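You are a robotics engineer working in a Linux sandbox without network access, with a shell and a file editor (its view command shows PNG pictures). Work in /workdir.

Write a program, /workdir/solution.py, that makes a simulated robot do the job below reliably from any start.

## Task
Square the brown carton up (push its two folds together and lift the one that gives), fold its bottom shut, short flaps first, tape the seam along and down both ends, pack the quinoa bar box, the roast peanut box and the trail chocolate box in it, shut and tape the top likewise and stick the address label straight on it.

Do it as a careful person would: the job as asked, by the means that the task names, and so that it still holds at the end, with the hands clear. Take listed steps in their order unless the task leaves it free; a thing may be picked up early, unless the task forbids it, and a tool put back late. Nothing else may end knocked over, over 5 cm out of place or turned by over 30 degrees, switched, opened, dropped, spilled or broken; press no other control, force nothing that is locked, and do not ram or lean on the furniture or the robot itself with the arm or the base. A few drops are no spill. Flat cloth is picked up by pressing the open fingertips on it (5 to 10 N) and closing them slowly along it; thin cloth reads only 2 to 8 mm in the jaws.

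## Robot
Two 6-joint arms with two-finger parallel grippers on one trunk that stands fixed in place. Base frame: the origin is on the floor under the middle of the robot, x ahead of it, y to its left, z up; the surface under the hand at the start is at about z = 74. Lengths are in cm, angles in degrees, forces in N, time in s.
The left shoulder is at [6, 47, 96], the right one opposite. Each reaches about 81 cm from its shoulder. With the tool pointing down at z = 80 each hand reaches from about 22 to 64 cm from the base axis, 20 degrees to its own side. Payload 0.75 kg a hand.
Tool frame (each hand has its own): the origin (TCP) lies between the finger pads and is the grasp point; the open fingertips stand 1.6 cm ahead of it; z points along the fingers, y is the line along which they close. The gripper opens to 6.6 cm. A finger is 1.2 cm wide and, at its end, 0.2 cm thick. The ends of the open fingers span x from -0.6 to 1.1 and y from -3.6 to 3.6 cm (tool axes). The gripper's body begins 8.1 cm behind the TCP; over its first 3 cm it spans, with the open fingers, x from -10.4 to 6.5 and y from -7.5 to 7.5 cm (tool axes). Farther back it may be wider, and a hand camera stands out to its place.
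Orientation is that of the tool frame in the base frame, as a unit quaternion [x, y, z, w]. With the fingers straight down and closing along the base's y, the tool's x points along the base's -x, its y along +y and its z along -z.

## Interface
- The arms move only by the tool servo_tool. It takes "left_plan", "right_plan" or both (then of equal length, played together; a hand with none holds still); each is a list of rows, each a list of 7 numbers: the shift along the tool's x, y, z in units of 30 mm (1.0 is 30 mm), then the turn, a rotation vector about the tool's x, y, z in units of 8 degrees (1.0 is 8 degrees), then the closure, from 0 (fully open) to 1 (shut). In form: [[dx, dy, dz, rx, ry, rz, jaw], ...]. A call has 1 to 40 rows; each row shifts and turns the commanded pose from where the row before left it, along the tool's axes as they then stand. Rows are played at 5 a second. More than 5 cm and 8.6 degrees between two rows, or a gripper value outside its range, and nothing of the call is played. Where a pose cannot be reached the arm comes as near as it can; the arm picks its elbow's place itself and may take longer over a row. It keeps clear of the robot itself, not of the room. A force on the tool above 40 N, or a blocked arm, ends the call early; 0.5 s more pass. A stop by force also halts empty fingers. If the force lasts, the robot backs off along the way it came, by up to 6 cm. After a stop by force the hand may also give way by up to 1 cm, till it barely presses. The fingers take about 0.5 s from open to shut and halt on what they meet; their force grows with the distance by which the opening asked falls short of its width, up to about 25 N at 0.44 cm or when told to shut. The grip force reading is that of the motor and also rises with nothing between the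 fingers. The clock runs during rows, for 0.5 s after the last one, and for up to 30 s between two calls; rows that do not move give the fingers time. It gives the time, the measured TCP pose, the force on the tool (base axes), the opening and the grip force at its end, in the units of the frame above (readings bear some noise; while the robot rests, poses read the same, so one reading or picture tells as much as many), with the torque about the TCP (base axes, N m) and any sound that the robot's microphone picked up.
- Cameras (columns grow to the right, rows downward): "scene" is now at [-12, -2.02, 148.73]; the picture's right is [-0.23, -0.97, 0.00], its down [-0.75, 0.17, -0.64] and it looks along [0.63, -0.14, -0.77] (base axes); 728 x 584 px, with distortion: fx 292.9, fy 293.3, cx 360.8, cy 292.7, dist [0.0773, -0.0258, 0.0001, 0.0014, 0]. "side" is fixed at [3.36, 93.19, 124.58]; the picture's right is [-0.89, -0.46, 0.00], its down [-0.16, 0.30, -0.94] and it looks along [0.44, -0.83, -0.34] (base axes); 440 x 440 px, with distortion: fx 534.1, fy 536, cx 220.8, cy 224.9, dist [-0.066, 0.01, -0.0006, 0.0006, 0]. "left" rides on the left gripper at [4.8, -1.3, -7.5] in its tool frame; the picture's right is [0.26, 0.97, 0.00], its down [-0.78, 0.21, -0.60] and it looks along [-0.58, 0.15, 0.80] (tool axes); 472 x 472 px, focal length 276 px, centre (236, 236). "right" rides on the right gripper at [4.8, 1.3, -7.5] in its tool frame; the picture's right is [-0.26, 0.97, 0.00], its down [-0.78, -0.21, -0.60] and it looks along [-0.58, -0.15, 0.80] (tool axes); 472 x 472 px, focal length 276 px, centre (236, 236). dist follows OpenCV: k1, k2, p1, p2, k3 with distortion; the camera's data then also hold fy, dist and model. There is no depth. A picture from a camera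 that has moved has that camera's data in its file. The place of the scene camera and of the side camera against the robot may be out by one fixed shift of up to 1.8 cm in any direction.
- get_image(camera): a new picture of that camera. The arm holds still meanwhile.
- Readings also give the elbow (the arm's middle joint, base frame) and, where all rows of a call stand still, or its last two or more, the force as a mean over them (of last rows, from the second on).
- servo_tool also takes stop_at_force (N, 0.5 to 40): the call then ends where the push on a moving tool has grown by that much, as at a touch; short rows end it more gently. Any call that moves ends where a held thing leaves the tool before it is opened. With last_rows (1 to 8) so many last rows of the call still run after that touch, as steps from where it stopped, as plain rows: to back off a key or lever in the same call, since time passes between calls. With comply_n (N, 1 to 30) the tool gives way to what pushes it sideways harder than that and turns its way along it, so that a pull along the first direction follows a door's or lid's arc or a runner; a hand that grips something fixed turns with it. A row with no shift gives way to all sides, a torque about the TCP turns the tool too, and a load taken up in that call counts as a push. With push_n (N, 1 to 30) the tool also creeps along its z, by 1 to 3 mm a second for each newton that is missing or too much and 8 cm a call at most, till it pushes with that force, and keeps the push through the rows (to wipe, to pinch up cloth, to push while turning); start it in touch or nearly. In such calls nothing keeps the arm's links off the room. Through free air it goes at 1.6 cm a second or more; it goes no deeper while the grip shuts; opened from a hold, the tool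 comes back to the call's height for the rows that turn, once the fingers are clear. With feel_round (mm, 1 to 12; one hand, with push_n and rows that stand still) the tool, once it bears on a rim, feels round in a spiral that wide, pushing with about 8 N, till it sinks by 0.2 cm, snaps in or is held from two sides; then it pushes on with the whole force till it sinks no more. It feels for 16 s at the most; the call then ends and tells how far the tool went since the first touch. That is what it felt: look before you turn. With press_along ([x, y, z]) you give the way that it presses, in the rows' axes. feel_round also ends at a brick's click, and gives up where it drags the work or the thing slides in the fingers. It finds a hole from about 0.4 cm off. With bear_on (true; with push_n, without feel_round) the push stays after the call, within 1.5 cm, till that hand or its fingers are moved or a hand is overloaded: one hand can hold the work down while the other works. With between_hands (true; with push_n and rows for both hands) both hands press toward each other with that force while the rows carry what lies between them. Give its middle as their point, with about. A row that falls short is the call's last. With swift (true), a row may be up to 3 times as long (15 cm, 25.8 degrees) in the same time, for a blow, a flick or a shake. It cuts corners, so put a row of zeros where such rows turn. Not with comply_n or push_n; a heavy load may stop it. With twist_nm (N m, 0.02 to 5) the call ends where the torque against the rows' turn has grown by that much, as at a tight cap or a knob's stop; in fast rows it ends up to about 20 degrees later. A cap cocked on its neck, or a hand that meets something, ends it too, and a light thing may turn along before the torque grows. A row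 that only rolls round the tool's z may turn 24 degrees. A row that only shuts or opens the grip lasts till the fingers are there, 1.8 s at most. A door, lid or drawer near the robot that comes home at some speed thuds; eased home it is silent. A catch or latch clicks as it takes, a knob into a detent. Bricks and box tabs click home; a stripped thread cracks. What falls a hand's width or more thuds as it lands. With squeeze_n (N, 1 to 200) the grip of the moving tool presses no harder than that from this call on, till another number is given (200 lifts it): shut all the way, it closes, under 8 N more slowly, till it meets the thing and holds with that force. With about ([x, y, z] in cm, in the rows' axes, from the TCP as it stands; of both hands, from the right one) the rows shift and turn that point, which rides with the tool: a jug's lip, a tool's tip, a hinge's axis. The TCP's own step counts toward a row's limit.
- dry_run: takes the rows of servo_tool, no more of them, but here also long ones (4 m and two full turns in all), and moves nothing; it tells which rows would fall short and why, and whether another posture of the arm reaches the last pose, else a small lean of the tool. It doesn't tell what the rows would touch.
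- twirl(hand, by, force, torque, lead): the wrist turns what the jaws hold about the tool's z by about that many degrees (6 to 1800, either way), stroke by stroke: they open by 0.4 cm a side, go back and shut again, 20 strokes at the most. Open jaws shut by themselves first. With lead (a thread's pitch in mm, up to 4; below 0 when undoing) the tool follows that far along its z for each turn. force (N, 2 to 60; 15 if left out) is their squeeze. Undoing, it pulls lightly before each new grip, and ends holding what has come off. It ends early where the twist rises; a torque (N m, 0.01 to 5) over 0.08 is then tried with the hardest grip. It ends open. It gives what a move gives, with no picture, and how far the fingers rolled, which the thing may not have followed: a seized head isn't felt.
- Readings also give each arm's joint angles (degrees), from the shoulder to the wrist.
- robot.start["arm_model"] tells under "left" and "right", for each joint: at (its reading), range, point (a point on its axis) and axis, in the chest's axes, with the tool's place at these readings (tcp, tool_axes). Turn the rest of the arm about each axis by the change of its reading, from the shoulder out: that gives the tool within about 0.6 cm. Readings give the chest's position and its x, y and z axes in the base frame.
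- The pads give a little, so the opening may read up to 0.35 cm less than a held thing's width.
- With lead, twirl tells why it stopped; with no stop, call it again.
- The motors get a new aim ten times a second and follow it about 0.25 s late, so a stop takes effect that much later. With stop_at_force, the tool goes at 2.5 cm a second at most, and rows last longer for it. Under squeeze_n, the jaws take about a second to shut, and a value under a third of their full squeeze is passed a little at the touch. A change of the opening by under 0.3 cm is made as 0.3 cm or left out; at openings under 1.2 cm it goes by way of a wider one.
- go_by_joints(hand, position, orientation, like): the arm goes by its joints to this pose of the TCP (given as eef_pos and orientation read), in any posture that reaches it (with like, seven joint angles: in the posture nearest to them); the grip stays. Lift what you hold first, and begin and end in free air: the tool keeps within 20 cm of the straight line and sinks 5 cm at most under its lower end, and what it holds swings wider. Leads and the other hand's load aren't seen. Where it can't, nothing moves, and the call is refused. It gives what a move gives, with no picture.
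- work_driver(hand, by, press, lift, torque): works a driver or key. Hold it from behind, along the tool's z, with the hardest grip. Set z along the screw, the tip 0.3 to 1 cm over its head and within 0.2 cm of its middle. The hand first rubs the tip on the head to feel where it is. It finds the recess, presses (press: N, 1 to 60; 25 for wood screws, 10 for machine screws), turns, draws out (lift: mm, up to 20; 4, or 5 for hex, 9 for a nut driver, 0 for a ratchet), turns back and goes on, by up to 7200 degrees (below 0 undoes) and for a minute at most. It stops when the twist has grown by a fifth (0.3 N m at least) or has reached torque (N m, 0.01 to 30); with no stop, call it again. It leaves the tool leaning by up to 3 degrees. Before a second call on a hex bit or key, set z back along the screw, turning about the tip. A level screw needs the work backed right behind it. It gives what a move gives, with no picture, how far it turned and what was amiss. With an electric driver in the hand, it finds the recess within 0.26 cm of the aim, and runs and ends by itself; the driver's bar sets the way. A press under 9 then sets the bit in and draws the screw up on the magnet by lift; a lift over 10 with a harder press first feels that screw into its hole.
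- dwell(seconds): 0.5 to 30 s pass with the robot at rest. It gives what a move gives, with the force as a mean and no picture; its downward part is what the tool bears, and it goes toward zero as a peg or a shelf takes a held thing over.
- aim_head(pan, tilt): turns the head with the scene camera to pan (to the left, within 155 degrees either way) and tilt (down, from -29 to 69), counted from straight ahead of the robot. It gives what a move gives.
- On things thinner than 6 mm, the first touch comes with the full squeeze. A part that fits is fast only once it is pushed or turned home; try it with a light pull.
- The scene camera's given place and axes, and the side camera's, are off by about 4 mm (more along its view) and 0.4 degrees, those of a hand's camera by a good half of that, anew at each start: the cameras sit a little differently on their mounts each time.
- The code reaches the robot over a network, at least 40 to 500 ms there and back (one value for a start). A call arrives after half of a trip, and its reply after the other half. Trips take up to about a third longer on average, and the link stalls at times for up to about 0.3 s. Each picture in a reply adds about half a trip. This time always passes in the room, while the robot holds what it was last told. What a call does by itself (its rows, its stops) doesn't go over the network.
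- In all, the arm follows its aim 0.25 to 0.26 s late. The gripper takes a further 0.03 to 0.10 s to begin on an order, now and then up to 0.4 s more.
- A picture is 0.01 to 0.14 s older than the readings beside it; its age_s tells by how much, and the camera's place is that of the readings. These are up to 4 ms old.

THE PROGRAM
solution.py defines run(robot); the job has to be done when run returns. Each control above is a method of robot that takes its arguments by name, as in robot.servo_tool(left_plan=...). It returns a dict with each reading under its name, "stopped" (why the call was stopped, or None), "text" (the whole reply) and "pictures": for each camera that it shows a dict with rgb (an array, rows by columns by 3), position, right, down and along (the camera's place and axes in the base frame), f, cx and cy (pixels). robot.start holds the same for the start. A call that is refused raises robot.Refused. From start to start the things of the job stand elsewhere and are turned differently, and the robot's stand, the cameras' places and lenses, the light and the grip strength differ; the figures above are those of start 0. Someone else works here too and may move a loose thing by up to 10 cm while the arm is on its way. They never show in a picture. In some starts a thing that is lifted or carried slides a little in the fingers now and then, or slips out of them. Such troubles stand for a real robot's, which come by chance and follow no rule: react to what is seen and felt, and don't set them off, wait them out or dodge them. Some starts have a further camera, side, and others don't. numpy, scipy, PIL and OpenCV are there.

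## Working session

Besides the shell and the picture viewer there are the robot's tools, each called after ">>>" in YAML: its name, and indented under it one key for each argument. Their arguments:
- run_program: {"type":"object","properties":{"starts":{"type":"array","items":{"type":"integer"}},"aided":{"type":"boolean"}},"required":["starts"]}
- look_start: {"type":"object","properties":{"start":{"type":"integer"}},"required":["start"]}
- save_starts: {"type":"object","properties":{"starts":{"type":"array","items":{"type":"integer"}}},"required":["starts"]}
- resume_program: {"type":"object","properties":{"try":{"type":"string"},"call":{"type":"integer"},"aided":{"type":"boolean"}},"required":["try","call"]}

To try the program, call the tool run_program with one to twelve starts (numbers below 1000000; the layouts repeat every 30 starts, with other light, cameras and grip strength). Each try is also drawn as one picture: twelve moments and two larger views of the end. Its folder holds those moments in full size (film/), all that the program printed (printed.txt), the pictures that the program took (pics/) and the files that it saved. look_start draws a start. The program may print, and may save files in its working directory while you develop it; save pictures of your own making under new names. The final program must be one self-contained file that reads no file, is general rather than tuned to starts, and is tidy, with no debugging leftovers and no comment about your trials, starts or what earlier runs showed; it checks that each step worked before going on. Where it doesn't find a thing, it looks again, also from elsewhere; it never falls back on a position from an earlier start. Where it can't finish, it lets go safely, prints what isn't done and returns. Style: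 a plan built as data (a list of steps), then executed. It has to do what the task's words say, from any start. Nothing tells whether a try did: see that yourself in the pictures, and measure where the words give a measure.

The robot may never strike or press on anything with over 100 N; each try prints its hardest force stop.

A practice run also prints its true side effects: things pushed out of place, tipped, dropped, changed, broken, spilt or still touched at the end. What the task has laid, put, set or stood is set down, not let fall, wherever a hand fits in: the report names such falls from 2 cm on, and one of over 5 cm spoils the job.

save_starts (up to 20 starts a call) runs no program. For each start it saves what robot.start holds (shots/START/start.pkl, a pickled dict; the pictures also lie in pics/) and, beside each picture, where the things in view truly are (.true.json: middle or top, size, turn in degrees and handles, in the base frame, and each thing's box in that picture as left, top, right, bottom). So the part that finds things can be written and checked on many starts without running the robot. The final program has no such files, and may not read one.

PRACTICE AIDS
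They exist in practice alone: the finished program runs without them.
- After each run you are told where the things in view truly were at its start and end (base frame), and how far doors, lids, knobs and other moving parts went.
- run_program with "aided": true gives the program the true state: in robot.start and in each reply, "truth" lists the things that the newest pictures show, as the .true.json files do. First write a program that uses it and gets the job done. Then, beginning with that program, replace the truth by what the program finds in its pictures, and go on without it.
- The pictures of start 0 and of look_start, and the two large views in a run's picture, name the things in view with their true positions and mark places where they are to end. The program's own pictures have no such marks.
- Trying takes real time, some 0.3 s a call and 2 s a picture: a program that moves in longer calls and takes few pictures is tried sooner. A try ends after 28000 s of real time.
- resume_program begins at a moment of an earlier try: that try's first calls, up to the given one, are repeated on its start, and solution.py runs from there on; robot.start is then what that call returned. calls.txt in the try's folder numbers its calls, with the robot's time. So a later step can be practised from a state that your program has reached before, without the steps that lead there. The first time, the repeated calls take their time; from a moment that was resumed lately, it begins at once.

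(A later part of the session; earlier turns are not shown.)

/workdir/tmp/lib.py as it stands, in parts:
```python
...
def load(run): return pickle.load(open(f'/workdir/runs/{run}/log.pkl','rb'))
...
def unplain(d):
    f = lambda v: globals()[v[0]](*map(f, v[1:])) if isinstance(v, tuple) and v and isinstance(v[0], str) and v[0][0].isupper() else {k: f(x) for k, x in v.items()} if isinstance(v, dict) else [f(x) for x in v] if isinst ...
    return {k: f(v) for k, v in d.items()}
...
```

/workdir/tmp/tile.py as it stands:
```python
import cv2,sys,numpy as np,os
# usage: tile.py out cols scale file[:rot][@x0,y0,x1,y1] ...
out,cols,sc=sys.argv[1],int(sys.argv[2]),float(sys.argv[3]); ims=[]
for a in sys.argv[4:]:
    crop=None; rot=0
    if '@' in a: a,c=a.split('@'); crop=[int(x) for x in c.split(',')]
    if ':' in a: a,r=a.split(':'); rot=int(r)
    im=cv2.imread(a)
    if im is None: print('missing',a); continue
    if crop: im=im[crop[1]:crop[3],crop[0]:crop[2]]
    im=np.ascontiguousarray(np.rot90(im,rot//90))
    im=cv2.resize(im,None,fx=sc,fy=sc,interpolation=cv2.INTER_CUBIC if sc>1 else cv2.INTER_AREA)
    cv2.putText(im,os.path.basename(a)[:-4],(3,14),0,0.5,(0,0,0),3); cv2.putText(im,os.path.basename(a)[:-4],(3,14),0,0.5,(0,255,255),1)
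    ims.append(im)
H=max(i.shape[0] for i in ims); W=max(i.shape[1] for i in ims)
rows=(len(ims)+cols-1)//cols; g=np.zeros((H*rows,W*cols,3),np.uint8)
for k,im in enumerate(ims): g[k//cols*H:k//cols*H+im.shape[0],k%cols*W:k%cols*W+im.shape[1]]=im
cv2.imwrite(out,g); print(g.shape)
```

```bash
cd /workdir; R=runs/118_start600; python3 tmp/tile.py tmp/a.png 4 1.3 $R/299s.png@100,150,420,450 $R/320s.png@100,150,420,450 $R/334s.png@100,150,420,450 $R/339s.png@100,150,420,450 $R/346strouble.png@100,150,420,450 $R/353s.png@100,150,420,450 $R/365s.png@100,150,420,450 $R/414strouble.png@100,150,420,450; python3 tmp/tile.py tmp/b.png 4 0.8 $R/323l.png $R/332l.png $R/337l.png $R/342l.png
cat > tmp/q.py <<'E'
from lib import *
L=load('118_start600')
for v in L['views']:
    n=int(v['name'][:3])
    if n>=284 or n<80:
        T=v['truth']; W=unplain(v['world'])['things']
        print(v['name'],[(k[:6],T[k]['centre'],T[k]['yaw'],T[k].get('tilt')) for k in T if 'box' in k], [(k[:6],W[k].middle,round(W[k].yaw)) for k in W if 'pean' in k])
E
cd tmp; python3 q.py | cut -c1-260
```

```text
(780, 1664, 3)
(378, 1512, 3)
003s.png [('quinoa', [35.8, -8.7, 75.9], -24.0, 0), ('roast ', [36.1, 1.1, 76.0], 1.0, 0), ('trail ', [47.6, -3.7, 75.5], -84.0, 0)] []
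005l.png [('quinoa', [35.8, -8.7, 75.9], -24.0, 0), ('roast ', [36.1, 1.1, 76.0], 1.0, 0), ('trail ', [47.6, -3.7, 75.5], -84.0, 0)] []
006r.png [('quinoa', [35.8, -8.7, 75.9], -24.0, 0), ('roast ', [36.1, 1.1, 76.0], 1.0, 0), ('trail ', [47.6, -3.7, 75.5], -84.0, 0)] []
008l.png [('quinoa', [35.8, -8.7, 75.9], -24.0, 0), ('roast ', [36.1, 1.1, 76.0], 1.0, 0), ('trail ', [47.6, -3.7, 75.5], -84.0, 0)] []
009r.png [('quinoa', [35.8, -8.7, 75.9], -24.0, 0), ('roast ', [36.1, 1.1, 76.0], 1.0, 0), ('trail ', [47.6, -3.7, 75.5], -84.0, 0)] []
011l.png [('quinoa', [35.8, -8.7, 75.9], -24.0, 0), ('roast ', [36.1, 1.1, 76.0], 1.0, 0), ('trail ', [47.6, -3.7, 75.5], -84.0, 0)] []
012r.png [('quinoa', [35.8, -8.7, 75.9], -24.0, 0), ('roast ', [36.1, 1.1, 76.0], 1.0, 0), ('trail ', [47.6, -3.7, 75.5], -84.0, 0)] []
014l.png [('quinoa', [35.8, -8.7, 75.9], -24.0, 0), ('roast ', [36.1, 1.1, 76.0], 1.0, 0), ('trail ', [47.6, -3.7, 75.5], -84.0, 0)] []
015r.png [('quinoa', [35.8, -8.7, 75.9], -24.0, 0), ('roast ', [36.1, 1.1, 76.0], 1.0, 0), ('trail ', [47.6, -3.7, 75.5], -84.0, 0)] []
017l.png [('quinoa', [35.8, -8.7, 75.9], -24.0, 0), ('roast ', [36.1, 1.1, 76.0], 1.0, 0), ('trail ', [47.6, -3.7, 75.5], -84.0, 0)] []
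018r.png [('quinoa', [35.8, -8.7, 75.9], -24.0, 0), ('roast ', [36.1, 1.1, 76.0], 1.0, 0), ('trail ', [47.6, -3.7, 75.5], -84.0, 0)] []
020l.png [('quinoa', [35.8, -8.7, 75.9], -24.0, 0), ('roast ', [36.1, 1.1, 76.0], 1.0, 0), ('trail ', [47.6, -3.7, 75.5], -84.0, 0)] []
021r.png [('quinoa', [35.8, -8.7, 75.9], -24.0, 0), ('roast ', [36.1, 1.1, 76.0], 1.0, 0), ('trail ', [47.6, -3.7, 75.5], -84.0, 0)] []
023l.png [('quinoa', [35.8, -8.7, 75.9], -24.0, 0), ('roast ', [36.1, 1.1, 76.0], 1.0, 0), ('trail ', [47.6, -3.7, 75.5], -84.0, 0)] []
024r.png [('quinoa', [35.8, -8.7, 75.9], -24.0, 0), ('roast ', [36.1, 1.1, 76.0], 1.0, 0), ('trail ', [47.6, -3.7, 75.5], -84.0, 0)] []
026l.png [('quinoa', [35.8, -8.7, 75.9], -24.0, 0), ('roast ', [36.1, 1.1, 76.0], 1.0, 0), ('trail ', [47.6, -3.7, 75.5], -84.0, 0)] []
027r.png [('quinoa', [35.8, -8.7, 75.9], -24.0, 0), ('roast ', [36.1, 1.1, 76.0], 1.0, 0), ('trail ', [47.6, -3.7, 75.5], -84.0, 0)] []
029s.png [('quinoa', [35.8, -8.7, 75.9], -24.0, 0), ('roast ', [36.1, 1.1, 76.0], 1.0, 0), ('trail ', [47.6, -3.7, 75.5], -84.0, 0)] []
030s.png [('quinoa', [35.8, -8.7, 75.9], -24.0, 0), ('roast ', [36.1, 1.1, 76.0], 1.0, 0), ('trail ', [47.6, -3.7, 75.5], -84.0, 0)] []
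031s.png [('quinoa', [35.8, -8.7, 75.9], -24.0, 0), ('roast ', [36.1, 1.1, 76.0], 1.0, 0), ('trail ', [47.6, -3.7, 75.5], -84.0, 0)] []
032s.png [('quinoa', [35.8, -8.7, 75.9], -24.0, 0), ('roast ', [36.1, 1.1, 76.0], 1.0, 0), ('trail ', [47.6, -3.7, 75.5], -84.0, 0)] []
033s.png [('quinoa', [35.8, -8.7, 75.9], -24.0, 0), ('roast ', [36.1, 1.1, 76.0], 1.0, 0), ('trail ', [47.6, -3.7, 75.5], -84.0, 0)] []
034s.png [('quinoa', [35.8, -8.7, 75.9], -24.0, 0), ('roast ', [36.1, 1.1, 76.0], 1.0, 0), ('trail ', [47.6, -3.7, 75.5], -84.0, 0)] [('roast ', array([36.7,  0.9, 76. ]), -1)]
035s.png [('quinoa', [35.8, -8.7, 75.9], -24.0, 0), ('roast ', [36.1, 1.1, 76.0], 1.0, 0), ('trail ', [47.6, -3.7, 75.5], -84.0, 0)] [('roast ', array([36.7,  0.9, 76. ]), 0)]
036s.png [('quinoa', [35.8, -8.7, 75.9], -24.0, 0), ('roast ', [36.1, 1.1, 76.0], 1.0, 0), ('trail ', [47.6, -3.7, 75.5], -84.0, 0)] [('roast ', array([36.7,  0.9, 76. ]), 179)]
038l.png [('quinoa', [35.8, -8.7, 75.9], -24.0, 0), ('roast ', [36.1, 1.1, 76.0], 1.0, 0), ('trail ', [47.6, -3.7, 75.5], -84.0, 0)] [('roast ', array([36.7,  0.9, 76. ]), -1)]
047s.png [('quinoa', [35.8, -8.7, 75.9], -24.0, 0), ('roast ', [32.5, 21.2, 76.0], -90.0, 0), ('trail ', [47.6, -3.7, 75.5], -84.0, 0)] [('roast ', array([36.8,  0.9, 76. ]), 0)]
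048s.png [('quinoa', [35.8, -8.7, 75.9], -24.0, 0), ('roast ', [32.5, 21.2, 76.0], -90.0, 0), ('trail ', [47.6, -3.7, 75.5], -84.0, 0)] [('roast ', array([33.3, 21.2, 76. ]), 90)]
050l.png [('quinoa', [35.8, -8.7, 75.9], -24.0, 0), ('roast ', [32.5, 21.2, 76.0], -90.0, 0), ('trail ', [47.6, -3.7, 75.5], -84.0, 0)] [('roast ', array([33.3, 21.2, 76. ]), 90)]
059s.png [('quinoa', [41.9, 20.6, 75.9], -90.0, 0), ('roast ', [32.5, 21.2, 76.0], -90.0, 0), ('trail ', [47.6, -3.7, 75.5], -84.0, 0)] [('roast ', array([33.3, 21.2, 76. ]), 90)]
060s.png [('quinoa', [41.9, 20.6, 75.9], -90.0, 0), ('roast ', [32.5, 21.2, 76.0], -90.0, 0), ('trail ', [47.6, -3.7, 75.5], -84.0, 0)] [('roast ', array([33.4, 21.2, 76. ]), 90)]
067s.png [('quinoa', [41.9, 20.6, 75.9], -90.0, 0), ('roast ', [32.5, 21.2, 76.0], -90.0, 0), ('trail ', [45.4, -1.2, 75.5], -83.0, 0)] [('roast ', array([33.4, 21.2, 76. ]), 91)]
069l.png [('quinoa', [41.9, 20.6, 75.9], -90.0, 0), ('roast ', [32.5, 21.2, 76.0], -90.0, 0), ('trail ', [45.4, -1.2, 75.5], -83.0, 0)] [('roast ', array([33.4, 21.2, 76. ]), 90)]
078s.png [('quinoa', [41.9, 20.6, 75.9], -90.0, 0), ('roast ', [32.5, 21.2, 76.0], -90.0, 0), ('trail ', [51.8, 19.6, 75.5], -90.0, 0)] [('roast ', array([33.4, 21.2, 76. ]), 90)]
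079s.png [('quinoa', [41.9, 20.6, 75.9], -90.0, 0), ('roast ', [32.5, 21.2, 76.0], -90.0, 0), ('trail ', [51.8, 19.6, 75.5], -90.0, 0)] [('roast ', array([33.4, 21.2, 76. ]), 91)]
284s.png [('quinoa', [41.9, 20.6, 75.9], -90.0, 0), ('roast ', [32.5, 21.2, 76.0], -90.0, 0), ('trail ', [51.8, 19.6, 75.5], -90.0, 0)] [('roast ', array([33.4, 21.2, 76. ]), 91)]
285s.png [('quinoa', [41.9, 20.6, 75.9], -90.0, 0), ('roast ', [32.5, 21.2, 76.0], -90.0, 0), ('trail ', [51.8, 19.6, 75.5], -90.0, 0)] [('roast ', array([33.4, 21.2, 76. ]), 91)]
287r.png [('quinoa', [41.9, 20.6, 75.9], -90.0, 0), ('roast ', [32.5, 21.2, 76.0], -90.0, 0), ('trail ', [51.8, 19.6, 75.5], -90.0, 0)] [('roast ', array([33.4, 21.2, 76. ]), 91)]
289s.png [('quinoa', [41.9, 20.6, 75.9], -90.0, 0), ('roast ', [32.5, 21.2, 76.0], -90.0, 0), ('trail ', [51.8, 19.6, 75.5], -90.0, 0)] [('roast ', array([33.4, 21.2, 76. ]), 91)]
299s.png [('quinoa', [41.9, 20.6, 75.9], -90.0, 0), ('roast ', [32.5, 21.2, 76.0], -90.0, 0), ('trail ', [51.8, 19.6, 75.5], -90.0, 0)] [('roast ', array([33.4, 21.2, 76. ]), 91)]
310s.png [('quinoa', [41.9, 20.6, 75.9], -90.0, 0), ('roast ', [32.5, 21.2, 76.0], -90.0, 0), ('trail ', [51.8, 19.6, 75.5], -90.0, 0)] [('roast ', array([33.4, 21.2, 76. ]), 91)]
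320s.png [('quinoa', [41.9, 20.6, 75.9], -90.0, 0), ('roast ', [32.5, 21.2, 76.0], -90.0, 0), ('trail ', [51.8, 19.6, 75.5], -90.0, 0)] [('roast ', array([33.4, 21.2, 76. ]), 91)]
321s.png [('quinoa', [41.9, 20.6, 75.9], -90.0, 0), ('roast ', [32.5, 21.2, 76.0], -90.0, 0), ('trail ', [51.8, 19.6, 75.5], -90.0, 0)] [('roast ', array([33.4, 21.2, 76. ]), 91)]
323l.png [('quinoa', [41.9, 20.6, 75.9], -90.0, 0), ('roast ', [32.5, 21.2, 76.0], -90.0, 0), ('trail ', [51.8, 19.6, 75.5], -90.0, 0)] [('roast ', array([33.4, 21.1, 76. ]), 91)]
332l.png [('quinoa', [34.0, -4.0, 76.6], -6.0, 0), ('roast ', [32.5, 21.2, 76.0], -90.0, 0), ('trail ', [51.8, 19.6, 75.5], -90.0, 0)] [('roast ', array([33.4, 21.1, 76. ]), 91)]
334s.png [('quinoa', [34.0, -4.0, 76.6], -6.0, 0), ('roast ', [32.5, 21.2, 76.0], -90.0, 0), ('trail ', [51.8, 19.6, 75.5], -90.0, 0)] [('roast ', array([33.4, 21.1, 76. ]), 91)]
335s.png [('quinoa', [34.0, -4.0, 76.6], -6.0, 0), ('roast ', [32.5, 21.2, 76.0], -90.0, 0), ('trail ', [51.8, 19.6, 75.5], -90.0, 0)] [('roast ', array([33.4, 21.1, 76. ]), 91)]
337l.png [('quinoa', [34.0, -4.0, 76.6], -6.0, 0), ('roast ', [32.3, 14.7, 76.0], -89.0, 0), ('trail ', [51.8, 19.6, 75.5], -90.0, 0)] [('roast ', array([33.3, 21.1, 76. ]), 90)]
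339s.png [('quinoa', [34.0, -4.0, 76.6], -6.0, 0), ('roast ', [32.2, 12.5, 76.0], -90.0, 0), ('trail ', [51.8, 19.6, 75.5], -90.0, 0)] [('roast ', array([33. , 15.3, 76. ]), 90)]
340s.png [('quinoa', [34.0, -4.0, 76.6], -6.0, 0), ('roast ', [32.2, 12.5, 76.0], -90.0, 0), ('trail ', [51.8, 19.6, 75.5], -90.0, 0)] [('roast ', array([33. , 15.3, 76. ]), 90)]
342l.png [('quinoa', [34.0, -4.0, 76.6], -6.0, 0), ('roast ', [32.2, 12.5, 76.0], -90.0, 0), ('trail ', [51.8, 19.6, 75.5], -90.0, 0)] [('roast ', array([33. , 15.3, 76. ]), 90)]
346strouble.png [('quinoa', [34.6, -1.0, 76.6], -4.0, 0), ('roast ', [32.3, 13.5, 76.0], -92.0, 0), ('trail ', [51.8, 19.6, 75.5], -90.0, 0)] [('roast ', array([32.8, 12.3, 76. ]), 90)]
353s.png [('quinoa', [34.6, -1.0, 76.6], -4.0, 0), ('roast ', [32.3, 13.5, 76.0], -92.0, 0), ('trail ', [51.8, 19.6, 75.5], -90.0, 0)] [('roast ', array([32.8, 12.3, 76. ]), 90)]
361s.png [('quinoa', [34.0, -2.9, 76.6], -8.0, 0), ('roast ', [32.3, 13.6, 76.0], -92.0, 0), ('trail ', [51.8, 19.6, 75.5], -90.0, 0)] [('roast ', array([32.8, 12.3, 76. ]), 90)]
363l.png [('quinoa', [34.0, -2.9, 76.6], -8.0, 0), ('roast ', [32.3, 13.6, 76.0], -92.0, 0), ('trail ', [51.8, 19.6, 75.5], -90.0, 0)] [('roast ', array([32.8, 12.3, 76. ]), 90)]
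365s.png [('quinoa', [34.0, -2.9, 76.6], -8.0, 0), ('roast ', [32.3, 13.6, 76.0], -92.0, 0), ('trail ', [51.8, 19.6, 75.5], -90.0, 0)] [('roast ', array([32.8, 12.3, 76. ]), 90)]
366s.png [('quinoa', [34.0, -2.9, 76.6], -8.0, 0), ('roast ', [32.3, 13.6, 76.0], -92.0, 0), ('trail ', [51.8, 19.6, 75.5], -90.0, 0)] [('roast ', array([32.8, 12.3, 76. ]), 90)]
368l.png [('quinoa', [34.0, -2.9, 76.6], -8.0, 0), ('roast ', [32.3, 13.6, 76.0], -92.0, 0), ('trail ', [51.8, 19.6, 75.5], -90.0, 0)] [('roast ', array([32.8, 12.3, 76. ]), 90)]
372strouble.png [('quinoa', [35.4, -4.1, 76.7], -8.0, 0), ('roast ', [32.3, 13.6, 76.0], -92.0, 0), ('trail ', [51.8, 19.6, 75.5], -90.0, 0)] [('roast ', array([32.9, 13.4, 76. ]), 89)]
378s.png [('quinoa', [35.8, -2.4, 76.6], -3.0, 0), ('roast ', [32.3, 13.6, 76.0], -92.0, 0), ('trail ', [51.8, 19.6, 75.5], -90.0, 0)] [('roast ', array([32.9, 13.4, 76. ]), 89)]
386s.png [('quinoa', [33.6, -3.0, 76.6], -8.0, 0), ('roast ', [32.3, 13.6, 76.0], -92.0, 0), ('trail ', [51.8, 19.6, 75.5], -90.0, 0)] [('roast ', array([32.9, 13.4, 76. ]), 89)]
388l.png [('quinoa', [33.6, -3.0, 76.6], -8.0, 0), ('roast ', [32.3, 13.6, 76.0], -92.0, 0), ('trail ', [51.8, 19.6, 75.5], -90.0, 0)] [('roast ', array([32.9, 13.4, 76. ]), 89)]
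390s.png [('quinoa', [33.6, -3.0, 76.6], -8.0, 0), ('roast ', [32.3, 13.6, 76.0], -92.0, 0), ('trail ', [51.8, 19.6, 75.5], -90.0, 0)] [('roast ', array([32.9, 13.4, 76. ]), 89)]
391s.png [('quinoa', [33.6, -3.0, 76.6], -8.0, 0), ('roast ', [32.3, 13.6, 76.0], -92.0, 0), ('trail ', [51.8, 19.6, 75.5], -90.0, 0)] [('roast ', array([32.9, 13.4, 76. ]), 89)]
393l.png [('quinoa', [33.6, -3.0, 76.6], -8.0, 0), ('roast ', [32.3, 13.6, 76.0], -92.0, 0), ('trail ', [51.8, 19.6, 75.5], -90.0, 0)] [('roast ', array([32.9, 13.4, 76. ]), 89)]
397strouble.png [('quinoa', [34.5, -4.1, 77.0], -8.0, 2), ('roast ', [32.3, 13.6, 76.0], -92.0, 0), ('trail ', [51.8, 19.6, 75.5], -90.0, 0)] [('roast ', array([32.9, 13.5, 76. ]), 89)]
404s.png [('quinoa', [34.4, -2.5, 76.6], -10.0, 0), ('roast ', [32.3, 13.6, 76.0], -92.0, 0), ('trail ', [51.8, 19.6, 75.5], -90.0, 0)] [('roast ', array([32.9, 13.5, 76. ]), 89)]
406l.png [('quinoa', [34.4, -2.5, 76.6], -10.0, 0), ('roast ', [32.3, 13.6, 76.0], -92.0, 0), ('trail ', [51.8, 19.6, 75.5], -90.0, 0)] [('roast ', array([32.9, 13.5, 76. ]), 89)]
408s.png [('quinoa', [34.4, -2.5, 76.6], -10.0, 0), ('roast ', [32.3, 13.6, 76.0], -92.0, 0), ('trail ', [51.8, 19.6, 75.5], -90.0, 0)] [('roast ', array([32.9, 13.5, 76. ]), 89)]
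409s.png [('quinoa', [34.4, -2.5, 76.6], -10.0, 0), ('roast ', [32.3, 13.6, 76.0], -92.0, 0), ('trail ', [51.8, 19.6, 75.5], -90.0, 0)] [('roast ', array([32.9, 13.5, 76. ]), 89)]
411l.png [('quinoa', [34.4, -2.5, 76.6], -10.0, 0), ('roast ', [32.3, 13.6, 76.0], -92.0, 0), ('trail ', [51.8, 19.6, 75.5], -90.0, 0)] [('roast ', array([32.9, 13.5, 76. ]), 89)]
414strouble.png [('quinoa', [38.3, -3.7, 77.6], -3.0, 5), ('roast ', [32.3, 13.6, 76.0], -92.0, 0), ('trail ', [51.8, 19.6, 75.5], -90.0, 0)] [('roast ', array([32.9, 13.4, 76. ]), 88)]
```

View /workdir/tmp/a.png

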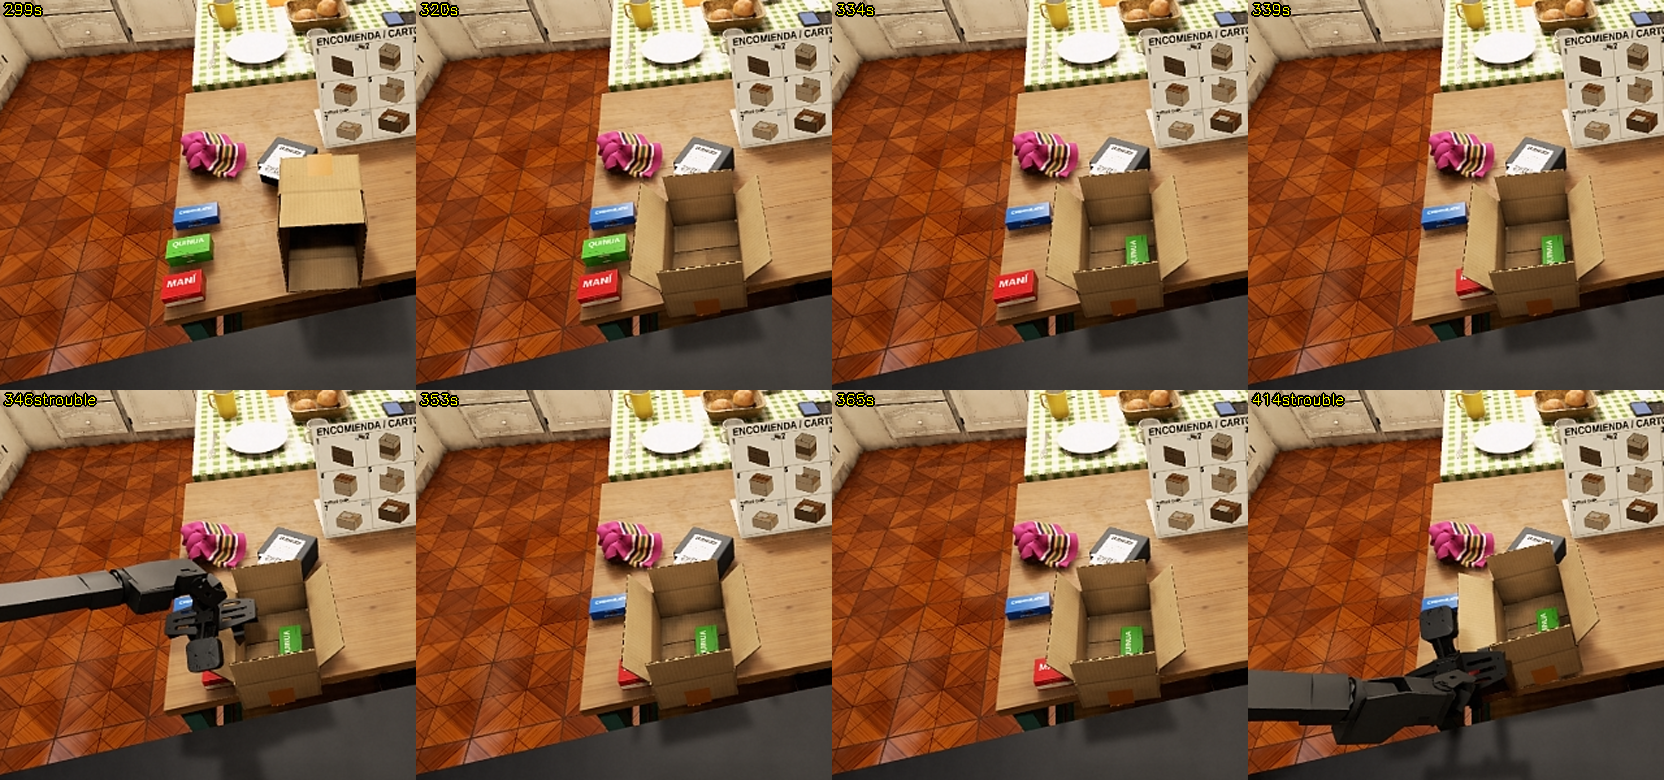

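View /workdir/tmp/b.png

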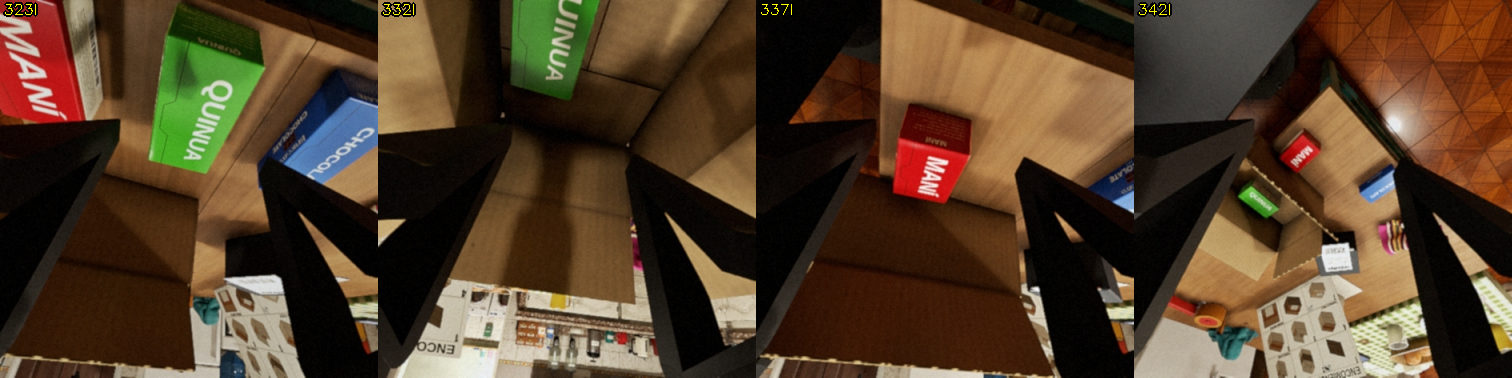

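```bash
cd /workdir; sed -n 420,920p src/50_job.py
```

```text
        def stop(force):
            return tip_pose(fold - 0.3 * along + 0.55 * Z, frame(heading(yaw, 45), x=-Z), OPEN, force * (along - 0.6 * Z))

        def lift(angle, force=0.0, down=0.0):
            """One finger's pad bears on the fold and the other fingertip on the upper wall."""
            axes, slope = frame(heading(yaw + 180, 74), y=-along), max(angle, 74)
            corner = fold + along * (LONG + CARD * sin(angle) + WIDE * cos(angle)) + Z * (2 * CARD + WIDE * sin(angle))
            pad = corner - OPEN * cos(74) * (Z + along * cos(slope) / sin(slope))
            return tip_pose(pad + axes[:, 1] * OPEN / 2, axes, OPEN, -along * force - Z * down)

        self.meet_folds(stop(4), shifted(lift(start), 0.3 * Z), along)
        rise = [(angle, 5, max(angle - 55, 0) / 4) for angle in range(int(start) + 8, 81, 8)] + [(86, 3, 16)]
        body.move({left: [stop(4)], right: [lift(*stage) for stage in rise]}, step=1.0, free=False)
        body.wait(4)
        body.go(left, shifted(stop(0), Z - 5 * along), shifted(stop(0), 12 * Z - 16 * along), free=False)
        body.go(right, *[lift(*stage) for stage in ((95, 3, 16), (105, 2, 12), (115, 1, 9), (126, 0, 7), (138, 0, 6))], step=1.0, free=False)
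        body.wait(10)
        body.go(right, *[lift(angle, 0, max(angle - 100, 0) / 6) for angle in range(125, 84, -10)], backed(lift(85), 4), step=1.0, free=False)
        self.things["carton"] = Block(fold + along * 11 + Z * 7.7, yaw, vec(22.7, 25, 15.4))
        self.withdraw()
        if self.find_carton().wall < SQUARED:
            raise Trouble("the carton does not stay square")

    # ------------------------------------------------------------ carrying the carton

    def bearings(self, arm, stations, face, spot):
        """The ways in which a hand can bear on a wall at every station."""
        blocks, options = self.others("carton") + [TABLETOP, TRUNK], []
        for phase, tilt, flip in product(range(0, 360, 15), (12, 18, 24, 36), (1, -1)):
            across = turn(face, phase) @ Z
            axes = frame(across * sin(tilt) - face * cos(tilt), x=flip * across)
            grip = tip_pose(spot + face * (WIDE / 2 + CARD + 0.6 * sin(tilt)), axes, 0.0)
            held = [place.holds(grip) for place in stations]
            poses = [backed(held[0], 3), *held, backed(held[-1], 3)]
            joints = np.array([inverse(arm.side, *pose[:2]) for pose in poses])
            room, travel = min((joints - LOWEST).min(), (HIGHEST - joints).min(), 12), abs(np.diff(joints, axis=0)).max()
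            if room > 0 and travel < 45:
                merit = room + np.interp(clearance(poses, blocks), [-3, 1.5, 2.5], [-60, 9, 15]) - travel / 4 - tilt / 6
                options.append(Bearing(merit, grip, [-pose.axes[2, 2] for pose in held]))
        if not options:
            raise Trouble(f"the {arm.side} hand cannot follow the carton")
        return options

    def carry(self, stations, spot):
        """Hold the carton between the hands by its long walls and take it through stations."""
        side, squeeze = Y * np.sign(stations[0].axes[1, 1]), 9
        faces = {self.left: side, self.right: -side}

        def merit(pair):
            """Fingers that point down slide up the wall, so those of one hand must always be about level."""
            dip = np.min([bearing.dips for bearing in pair], 0).max()
            return sum(bearing.merit for bearing in pair) - np.interp(dip, [0.1, 0.21, 0.5], [0, 1, 40])

        pair = max(product(*(self.bearings(arm, stations, face, spot) for arm, face in faces.items())), key=merit)

        def at(place, force=0.0, off=0.0):
            return {arm: place.holds(shifted(bearing.grip, face * off)._replace(push=-face * force))
                    for (arm, face), bearing in zip(faces.items(), pair)}

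        def play(*stages, **options):
            self.body.move({arm: [stage[arm] for stage in stages] for arm in faces}, **options)

        self.hoped = stations[-1:]
        self.body.move({arm: self.route(arm, pose) for arm, pose in at(stations[0], off=3).items()})
        play(at(stations[0]), at(stations[0], squeeze), step=0.7)
        for k in range(1, len(stations), 2):
            play(*[at(place, squeeze) for place in stations[k:k + 2]], step=1.2, swing=4, free=False)
            if np.linalg.norm(self.left.tip - self.right.tip) < WIDE - 0.3:
                raise Trouble("the carton has slipped from the hands")
        play(at(stations[-1]), at(stations[-1], off=3), step=0.8, free=False)
        self.check_turned(stations[-1])

    def check_turned(self, goal):
        self.things["carton"] = goal.block()
        self.withdraw()
        if self.find_carton().axes[2] @ goal.axes[2] < 0.7:
            raise Trouble("the carton has not turned")

    def stand_up(self):
        """Take the lying tube by its upper bottom flap and turn it so that its bottom is up."""
        body, arm, carton = self.body, self.right, self.find_carton()
        if not carton.lying:
            return
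        stations = [Carton(place.middle - 4 * Y * sin(18 * k), turn(Z, np.interp(k, [3, 9], [0, -96])) @ place.axes, place.wall)
                    for k, place in enumerate(carton.way_to(self.spot("packing"), turn(Z, -90)))]
        grip = Pose(heading(carton.wall) * WIDE / 2 + vec(0, CARD / 2, DEEP / 2 + FLAP - 2.2), frame(-Z, x=X) @ turn(Y, -18), 0.0)
        first, *poses = [place.holds(grip) for place in stations[:1] + stations[3:]]
        first = first._replace(axes=turn(carton.axes[:, 0], -18) @ first.axes)      # pitched, so that the hand clears the trunk
        body.go(arm, *self.route(arm, backed(first, 5, OPEN)))
        body.go(arm, first._replace(gap=OPEN), step=1.0)
        body.go(arm, Pose(gap=0.0), squeeze_n=20)
        self.hoped = stations[-1:]
        body.go(arm, *poses, step=1.0, swing=3, free=False)
        body.go(arm, Pose(gap=OPEN), free=False)
        body.go(arm, backed(poses[-1], 5, OPEN))
        self.check_turned(stations[-1])

    def turn_over(self):
        """Roll the carton onto an end wall and from there onto its taped bottom."""
        carton = self.find_carton()
        near = -np.sign(carton.axes[1, 1])
        upright = turn(Z, -8) @ np.diag([-near, -near, 1.0])
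        if carton.axes[2, 2] > 0.7:
            self.carry(carton.way_to(self.spot("rolling"), turn(heading(82), 90) @ upright), near * 6 * X + 0.8 * Z)
        if self.carton.axes[2, 2] > -0.7:
            self.carry(self.carton.way_to(self.spot("packing"), turn(heading(82), 180) @ upright), -3.8 * Z)

    def spot(self, work):
        ahead, y = (np.interp(self.corner[0], [27, 32.5], pair) for pair in SPOTS[work])
        return vec(self.corner[0] + ahead, min(y, self.corner[1] - 25.8), 0)

    # ------------------------------------------------------------ flaps

    def upper_flaps(self, short):
        """The numbers of two upper flaps, left and right."""
        carton = self.carton
        leftward = np.array([-Y, Y, X, -X]) @ carton.axes.T @ heading(carton.seam[1] - (0 if short else 90))
        return carton.upper.argmax() + np.array([leftward.argmax(), leftward.argmin()])

    def check_flaps(self, short, angles, slack):
        """See that the flaps on the left and on the right have not stopped short of given angles."""
        numbers = self.upper_flaps(short)
        travel, self.flaps[numbers] = angles - self.flaps[numbers], angles
        seen = self.find_carton().flaps[numbers]
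        short_by = (angles - seen) * np.sign(travel)
        sprung = (slack < np.minimum(short_by, abs(travel))) & (short_by < abs(travel) + 12)
        if sprung.any() and self.attempt < 2:
            self.flaps[numbers] = np.where(sprung, seen, angles)
            raise Trouble("a flap has sprung back")

    def swing(self, spot, seam, slack):
        """Take the carton by a long flap and set it on a spot with its seam in a given direction."""
        body, (rim, yaw) = self.body, self.find_seam()
        spot, angles = at_height(self.spot(spot), rim[2]), dict(zip(("left", "right"), self.flaps[self.upper_flaps(False)]))
        if angles["right"] < 25:
            gap, holds = OPEN, [(self.right, "right", 0, 0)]
        else:       # a leaning flap is taken by its end, where the other one is not in the way
            gap, holds = 3.4, [(self.left, "right", 9, -65), (self.left, "left", 9, -65), (self.right, "left", -9, 65)]

        def miss(rim, yaw):
            return max(np.linalg.norm(rim - spot), abs(yaw - seam) / 2.4)

        def way(arm, side, along, slant, flip, skew):
            poses = [flap_pinch(side, rim + (spot - rim) * t, yaw + (seam - yaw) * t, angles[side], flip, along, flip * slant + skew)
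                     for t in np.linspace(0, 1, 7)]
            return min(reach(arm.side, poses + [backed(pose, 5) for pose in poses]), 6) - abs(skew) / 10, arm, poses

        if miss(rim, yaw) < slack - self.attempt / 2 or self.carton.flaps[self.upper_flaps(False)].min() > 70:
            return
        _, arm, poses = max((way(*hold, flip, skew) for hold, flip, skew in product(holds, (1, -1), range(-30, 31, 10))), key=lambda option: option[0])
        body.go(arm, *self.route(arm, backed(poses[0], 5, gap)))
        body.go(arm, poses[0]._replace(gap=gap), step=1.2)
        body.go(arm, Pose(gap=0.0), squeeze_n=14)
        self.hoped = [self.carton._replace(middle=spot, axes=turn(Z, seam - yaw) @ self.carton.axes)]
        body.go(arm, *[shifted(pose, 0.8 * Z) for pose in poses], poses[-1], step=1.2, swing=4, free=False)
        body.go(arm, Pose(gap=gap), free=False)
        body.go(arm, backed(poses[-1], 5, gap))
        self.withdraw(arm)
        if miss(*self.find_seam()) > slack:
            raise Trouble("the carton did not come along")

    def bend(self, left, right):
        """Pinch each long flap, hold it at a first angle till it sets and let go at a second."""
        body, (rim, yaw) = self.body, self.find_seam()
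        angles = {arm: (now, *then) for arm, now, then in zip(body.arms, self.flaps[self.upper_flaps(False)], (left, right))}

        def pinch(arm, stage, style, gap=0.0, back=0.0):
            return backed(flap_pinch(arm.side, rim, yaw, np.interp(stage, [0, 1, 2], angles[arm]), *style), back, gap)

        def room(arm, style):
            return reach(arm.side, [pinch(arm, stage, style, back=4.5 * (stage in (0, 2))) for stage in np.linspace(0, 2, 25)])

        def play(stages, gap=0.0, back=0.0, **options):
            body.move({arm: [pinch(arm, stage, styles[arm], gap, back) for stage in stages] for arm in body.arms}, **options)

        staggers = [{arm: max(((1, along), (-1, along)), key=lambda style: room(arm, style)) for arm, along in zip(body.arms, stagger)}
                    for stagger in ((7, -1), (-1, 7))]
        styles = max(staggers, key=lambda option: min(room(arm, option[arm]) for arm in body.arms))
        body.move({arm: self.route(arm, pinch(arm, 0, styles[arm], OPEN, 4.5)) for arm in body.arms})
        play([0], OPEN, step=1.2)
        play([0], squeeze_n=200)
        play(np.linspace(0, 1, 9), step=0.8, swing=3, free=False)
        body.wait(10)
        play(np.linspace(1, 2, 4), step=0.8, swing=3, free=False)
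        play([2], OPEN, free=False)
        play([2], OPEN, 4.5, step=1.5)
        self.withdraw()
        self.check_flaps(False, (left[1], right[1]), 20)

    def face_flaps(self, touches):
        """Bring the hands beside two opposite flaps; gives a function that turns {arm: stages of flap_press} into paths."""
        rim, yaw = self.find_seam()
        presses = {arm: flap_press(arm.side, rim, yaw, touch) for arm, touch in touches.items()}
        self.body.move({arm: self.route(arm, press(0, 0, 3)) for arm, press in presses.items()})
        return lambda stages: {arm: [presses[arm](*stage) for stage in way] for arm, way in stages.items()}

    def break_crease(self, paths, folding, backing, short, stance):
        """Fold one flap level against the other hand; stance gives that hand's stage for a share of the thrust."""
        rest = self.flaps[self.upper_flaps(short)[self.body.arms.index(folding)]]
        for angle in range(10, 91, 10):
            share = float(angle > rest)
            folding.strain[0] *= np.interp(angle, [50, 70], [1, 0])      # the soft waist would shoot ahead as the flap gives
            for _ in range(3):      # a hand that falls behind loses its lever
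                self.body.insist(paths({folding: [(angle, share)], backing: [stance(share * cos(angle))]}), step=0.8, swing=4)
                if np.linalg.norm(folding.lag) < 1:
                    break
            if max(np.linalg.norm(arm.lag) for arm in self.body.arms) > 2.5:
                raise Trouble("a flap is stuck")

    def fold_upright(self, paths, folding, backing, short, radius):
        """Fold one flap while the other hand backs the carton at a distance above the opposite crease."""
        self.body.move(paths({folding: [(0, 0, 2), (0, 0, 2), (0, 0)], backing: [(0, 0, 2), (0, 0, 2, radius), (0, 0, 0, radius)]}), step=0.8)
        self.break_crease(paths, folding, backing, short, lambda share: (0, share, 0, radius))

    def splay(self, attempt=None):
        """Lean the long flaps outward, so that they do not pinch the short ones; if given an attempt, only then."""
        if attempt in (None, self.attempt):
            self.swing("packing", 174, 3.5)
            self.bend((-24, -10), (-24, -10))

    def fold_short(self, side, radius):
        """Break the crease of one short flap; the other hand backs the carton so far above its rim."""
        body = self.body
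        folding, backing = body.arms if side == "left" else body.arms[::-1]
        paths = self.face_flaps({folding: HOOK, backing: PROP})
        self.fold_upright(paths, folding, backing, True, radius)
        body.wait(10)
        body.relax()
        body.move(paths({folding: [(80, 0.4), (50, 0), (50, 0, 2)],
                         backing: [(0, 0.2, 0, radius), (0, 0, 0, radius), (0, 0, 2, radius)]}), step=0.8, free=False)
        self.withdraw()
        self.check_flaps(True, (54 * (side == "left"), 54), 22)

    def set_short(self):
        """Hold both short flaps down till the fingers lie on the rim, so that they spring back to level."""
        body, paths = self.body, self.face_flaps({self.left: TUCK, self.right: TUCK})
        body.move(paths({arm: [(30, 0, 2), (60, 0, 2), (60, 0)] for arm in body.arms}), step=1.0)
        body.insist(paths({arm: [(angle, min(1, (angle - 60) / 25)) for angle in np.linspace(60, 163 + 4 * self.attempt, 10)[1:]]
                           for arm in body.arms}), step=0.8)
        body.wait(12)
        body.relax()
        body.move(paths({arm: [(angle, 0) for angle in range(145, 94, -10)] + [(90, 0, 2)] for arm in body.arms}), step=0.8, free=False)
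        self.withdraw()
        self.check_flaps(True, (88, 88), 14)

    def free_long(self):
        """If the long flaps have not given, a short one stands in their way: press those down again."""
        numbers = self.upper_flaps(False)
        if self.attempt and self.flaps[numbers].max() < 30:
            self.flaps[numbers] = 0
            self.splay()
            self.swing("folding", 91, 2.5)
            self.set_short()

    def fold_long(self):
        """Fold one long flap, which presses the short ones level, then the other; hold both till they set."""
        body = self.body
        left, right = self.flaps[self.upper_flaps(False)]
        first, second = body.arms if right < 40 and (left > 40 or self.attempt == 2) else body.arms[::-1]
        paths = self.face_flaps({first: ASTRIDE, second: POKE})
        self.fold_upright(paths, first, second, False, 3.0)
        self.flaps[self.upper_flaps(False)[body.arms.index(first)]] = 53
        body.relax()
        body.move(paths({first: [(90, 1.8)], second: [(0, 0, 1.5, 3.0), (0, 0, 1.5), (0, 0)]}), step=0.8, free=False)
        self.break_crease(paths, second, first, False, lambda share: (90, 1.8, 0, None, share))
        body.relax()
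        body.move(paths({arm: [(90, 1.4)] for arm in body.arms}), free=False)
        body.wait(12)
        body.move(paths({arm: [(90, 0), (75, 0), (60, 0), (50, 0, 0.5), (50, 0, 2.5)] for arm in body.arms}), step=0.8, free=False)
        self.withdraw()
        self.check_flaps(False, (53, 53), 17)

    # ------------------------------------------------------------ taping

    @staticmethod
    def gun_grip(gun):
        return Pose(gun.middle + gun.axes @ GUN_GRIP, frame(heading(gun.yaw, 52), y=-gun.axes[:, 1]), OPEN)

    @staticmethod
    def gun_skew(gun):
        """By how much the gun points to the left of the right arm; the wrist needs some to take it from behind."""
        return wrap(gun.yaw - yaw_of(gun.middle - SHOULDER))

    def lay_gun_ready(self):
        """If the hand cannot take the gun as it lies, bring it round by its handle."""
        for _ in range(5):
            (gun, side), home = self.find_gun(), self.home
            if side < 0 or abs(wrap(gun.yaw - home.yaw)) > 45 or np.linalg.norm(gun.middle - home.middle) > 15:
                self.fetch_gun(gun, side)
            elif self.gun_skew(gun) < min(13, self.gun_skew(home) - 4) or reach("right", [self.gun_grip(gun)]) < 1:
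                way = [Block(gun.middle + (home.middle - gun.middle) * t, gun.yaw + wrap(home.yaw - gun.yaw) * t, GUN) for t in np.linspace(0, 1.05, 4)]
                self.lead_gun([handle_grip(place.middle + place.axes @ vec(-6, -1.8, 0.3), place.yaw, 85) for place in way])
            else:
                return
        raise Trouble("the tape gun does not lie ready to hand")

    def fetch_gun(self, gun, side):
        """Lift a fallen gun by the end of its handle till it hangs, stand it on its nose and lay it down at home, hub up."""
        home, handle = self.home, gun.middle + gun.axes @ vec(-8.5, -1.8 * side, 0)
        spot = vec(48, home.middle[1], TABLE)
        facing = home.yaw + wrap(gun.yaw + 90 * (1 - side) - home.yaw)
        laying = (0, 31, 40), (0, 24, 40), (-5, 21, 48), (-9, 17, 62), (-9, 11, 76), (-6, 3.5, 80)      # ahead, up, pitch

        def way(flip, pitch, laps):
            stations = [(handle, facing, pitch), (handle + 4 * Z, facing, pitch)]
            stations += [(spot + 31 * Z, yaw, 90) for yaw in np.linspace(facing + 360 * laps, home.yaw, 7)]
            stations += [(spot + home.axes @ vec(ahead, 0, up), home.yaw, slope) for ahead, up, slope in laying]
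            return [handle_grip(*station, flip) for station in stations + [(home.middle + home.axes @ vec(-10, -1.8, 0.6), home.yaw, 80)]]

        def room(poses):
            joints = np.array([inverse("right", *pose[:2]) for pose in poses])
            return (min(reach("right", poses + [backed(poses[0], 6)]), 15) - abs(np.diff(joints, axis=0)).max() / 10
                    + 10 * min(clearance(poses[:2], self.others("gun") + [TABLETOP]), 1) - 20 * poses[0].axes[2, 2])

        poses = max((way(*style) for style in product((1, -1), range(50, 131, 10), (0, 1, -1))), key=room)
        self.lead_gun(poses if reach("right", poses[:2]) > 3 else max(self.gun_pulls(gun, side), key=room))

    @staticmethod
    def gun_pulls(gun, side):
        """Ways to draw a far gun nearer: by its handle, or with the fingertips pressed on its roll."""
        out, roll = yaw_of(gun.middle - SHOULDER), gun.middle + gun.axes @ vec(4, 0, 1.2)
        for pitch in (40, 50, 65):
            grips = [Pose(gun.middle + gun.axes @ vec(along, -1.8 * side, 0.7), frame(heading(out, pitch), y=flip * gun.axes[:, 1]), 0.0)
                     for along, flip in product((-13.5, -6.5), (1, -1))]
            for grip in grips + [tip_pose(roll, frame(heading(out, pitch), x=-Z), 0.0)]:
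                yield [grip, shifted(grip, -12 * heading(out))]

    def lead_gun(self, poses):
        """Grip the gun's handle at the first of some poses and let go at the last."""
        body, arm = self.body, self.right
        body.go(arm, *self.route(arm, backed(poses[0], 6, OPEN)))
        body.go(arm, poses[0]._replace(gap=OPEN), step=1.0)
        body.go(arm, Pose(gap=0.0), squeeze_n=200)
        body.go(arm, *poses, step=1.0, swing=3, free=False)
        body.go(arm, Pose(gap=OPEN), Pose(), backed(poses[-1], 6, OPEN), free=False)
        self.withdraw(arm)

    def gun_lift(self, gun):
        """Joint angles with the gun just above a place, nose down low over the table, and raised to clear the carton."""
        nose_down = frame(heading(30, 48), x=-Z)
        return [inverse("right", *shifted(self.gun_grip(gun), 4.5 * Z)[:2]),
                *[inverse("right", vec(self.corner[0] + 21, y, z), nose_down) for y, z in ((-48, 99), (-40, 115))]]

    def gun_approach(self, gun):
        """Joint angles with the open hand high above the gun, and just behind its handle."""
        grip = self.gun_grip(gun)
        q = inverse("right", *backed(grip, 7)[:2])
        return np.r_[inverse("right", grip.p + vec(-5, 0, 22.5), grip.axes)[:3], q[3:]], q

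    def take_gun(self):
        body, arm, (gun, _) = self.body, self.right, self.find_gun()
        body.go(arm, *arm.through(self.gun_approach(gun)[0]))
        view = self.look(arm)
        gun = fit_gun(view, within(view, gun._replace(size=gun.size + vec(20, 20, 0)))) or gun
        grip = self.gun_grip(gun)
        body.go(arm, *arm.through(self.gun_approach(gun)[1]))
        body.go(arm, grip, step=1.0)
        body.go(arm, Pose(gap=0.0), squeeze_n=200)
        if abs(arm.opening - 2.2) > 0.5:
            raise Trouble("the tape gun is not in the hand")
        self.put_back[arm] = self.put_gun
        self.gun_hold = grip.axes.T @ gun.axes @ turn(Y, 10)        # it tips till its handle meets the palm
        arm.lever = self.gun_hold @ (ROLLER - GUN_GRIP)
        body.go(arm, *arm.through(*self.gun_lift(gun)), step=2, free=False)

    def put_gun(self):
        body, arm, grip = self.body, self.right, self.gun_grip(self.home)
        low = self.carton.seam[0][2] + 8 - (arm.pose.p + arm.pose.axes @ arm.lever)[2]
        if low > 1:
            body.go(arm, self.raised(arm, arm.pose, hand_points(arm.pose)[:, 2].min() + low), step=1.5)
        body.go(arm, *arm.through(*self.gun_lift(self.home)[::-1]), step=2)
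        body.go(arm, grip._replace(gap=0.0), step=0.5, free=False)
        arm.lever = Z * TIP
        self.put_back.pop(arm, None)
        body.go(arm, grip._replace(gap=0.0), Pose(gap=OPEN), Pose(), backed(grip, 7), step=1.5, free=False)
        body.go(arm, *arm.through(self.gun_approach(self.home)[0]))
        self.things["gun"] = self.home
        self.withdraw(arm)

    def tape(self):
        """Tape the seam and down both ends; the left hand holds the flaps and the carton down."""
        if self.fresh_tape:
            return
        body, left, (rim, yaw) = self.body, self.left, self.find_seam()
        body.go(left, *self.route(left, straddle(rim, yaw, 6), rim[2] + 7))
        body.go(left, straddle(rim, yaw, 3.5, 4), straddle(rim, yaw, 0, 10), straddle(rim, yaw, 0, 19), step=0.7)
        if not self.glance(self.look()) or left.lag[2] < -1.5:
            raise Trouble("the flaps are not held shut")
        self.take_gun()
        run = TapeRun(self)
        run.far_half()
        body.go(left, straddle(rim, yaw), straddle(rim, yaw, 3), steady(rim, yaw, 3), steady(rim, yaw), steady(rim, yaw, 0, 19), step=1.0, free=False)
        run.near_half()
        self.flaps[self.carton.upper], self.fresh_tape = 90, True
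        body.go(left, steady(rim, yaw), steady(rim, yaw, 4), free=False)
        self.withdraw(left)
        self.put_gun()

    def check_tape(self):
        """Look at the seam and the near end, and with the right hand at the seam and the far end."""
        self.fresh_tape = False
        arm, (rim, yaw) = self.right, self.find_seam()
        way, across = heading(yaw), heading(yaw + 90)
        spots = rim + TAPE_SPOTS @ [way, Z]
        near = taped(self.look(), spots[2:], across)
        self.body.go(arm, *self.route(arm, Pose(rim - 18 * way + 3 * Z, frame(-Z + 0.25 * X + 0.13 * way, x=-way), OPEN)))
        far = taped(self.look(arm), spots[:-2], across)
        self.withdraw(arm)
        if not np.r_[far[:2], far[2:] | near[:-2], near[-2:]].all():
            raise Trouble("the tape has gaps")

    # ------------------------------------------------------------ the label

    def patch(self, across=3.1):
        """A place of the label's size on the carton's top, so far left of the seam."""
        rim, yaw = self.carton.seam
        return Block(rim + heading(yaw - 90) * across + 0.45 * Z, yaw - 180, LABEL)

    def label_skew(self):
        """The room that the left hand has to peel and lay the label, and the turn of the hand that gives the most."""
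        def room(skew):
            grips = [label_grip(where, skew, up, 3.0) for where in (self.things["label"], self.patch()) for up in (0, 4, 11)]
            poses = grips + [backed(grip, 4) for grip in grips[::3]]
            return min(reach("left", poses) / 3, clearance(poses[:3] + poses[6:7], self.others("label", "feeder")), 1.8) - abs(skew) / 100

        return max((room(skew), skew) for skew in range(-20, 75, 3))

    def nudge(self):
        """Push the shut carton a little away from the label's feeder."""
        arm, (rim, yaw) = self.left, self.carton.seam
        beside = steady(rim + 4.5 * heading(yaw - 90), yaw, -2.8)
        self.body.go(arm, *self.route(arm, beside))
        self.body.go(arm, shifted(beside, 5.3 * heading(yaw + 90)), beside, step=0.8)
        self.withdraw(arm)
        self.find_seam()

    def stick_label(self):
        """Peel the label off its feeder and lay it along the seam; the right hand holds it while the left lets go, then smooths it."""
        body, left, right = self.body, self.left, self.right
        self.find_seam()
        if self.attempt and self.is_labelled():
            return
        label = self.find_label()
        if self.label_skew()[0] < 0.6 and self.carton.middle[0] > self.corner[0] + 8:
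            self.nudge()
        _, skew = self.label_skew()
        body.go(left, *self.route(left, backed(label_grip(label, skew, 0, 3.0), 4)))
        body.go(left, label_grip(label, skew, 0, 3.0), step=0.8)
        body.go(left, Pose(gap=0.0), squeeze_n=200)
        body.go(left, *[label_grip(label, skew, up) for up in (1, 2, 3, 4, 5, 6.5, 11)], step=0.6, swing=3, free=False)
        body.go(left, *left.leg(left.pose, label_grip(self.patch(), skew, 10)), step=2)
        view = self.look()
        if self.label_stays(view):
            raise Trouble("the label has stayed on its feeder")
        self.glance(view, 8)
        patch, seam = self.patch(), self.carton.seam[1]

        def press(along, force=0.0, up=0.0):
            return tip_pose(patch.middle + patch.axes[:, 0] * along + Z * (0.2 + up), frame(heading(seam, 70), x=-Z), 4.0, -Z * force)

        def dabs(*places):
            return [press(along, force, up) for along in places for force, up in ((0, 0.7), (0, 0), (8, 0), (8, 0), (0, 0))]

        body.go(left, *[label_grip(patch, skew, up) for up in (6.5, 5, 4)], step=0.6, swing=3)
        body.go(left, *[label_grip(patch, skew, up) for up in (3, 2, 1, 0.2)], step=0.4, swing=3, free=False)
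        body.go(right, *self.route(right, press(4.9, 0, 3)))
        body.go(right, *dabs(4.9, 3.5, 2.1, 0.7)[:-1], step=0.6)
        loose, out = label_grip(patch, skew, 0.5, 1.2), 3 * heading(seam)
        body.go(left, loose, Pose(), free=False)
        body.go(left, shifted(loose, out), step=0.4, free=False)
        body.go(left, shifted(backed(loose, 5), 2 * Z + out), free=False)
        body.go(right, press(0.7), press(0.7, 0, 0.7), *dabs(-0.7, -2.1, -3.5, -4.9), press(-4.9, 0, 3), step=0.6, free=False)
        self.withdraw()
        if not self.is_labelled():
            raise Trouble("the label is not on the carton")

    def label_stays(self, view):
        label = self.label_in(view)
        return label is not None and np.linalg.norm(label.middle - self.things["label"].middle) < 1.5

    def is_labelled(self):
        view = self.look()
        return paler(view, self.patch(), self.patch(-4.5)) and not self.label_stays(view)
```

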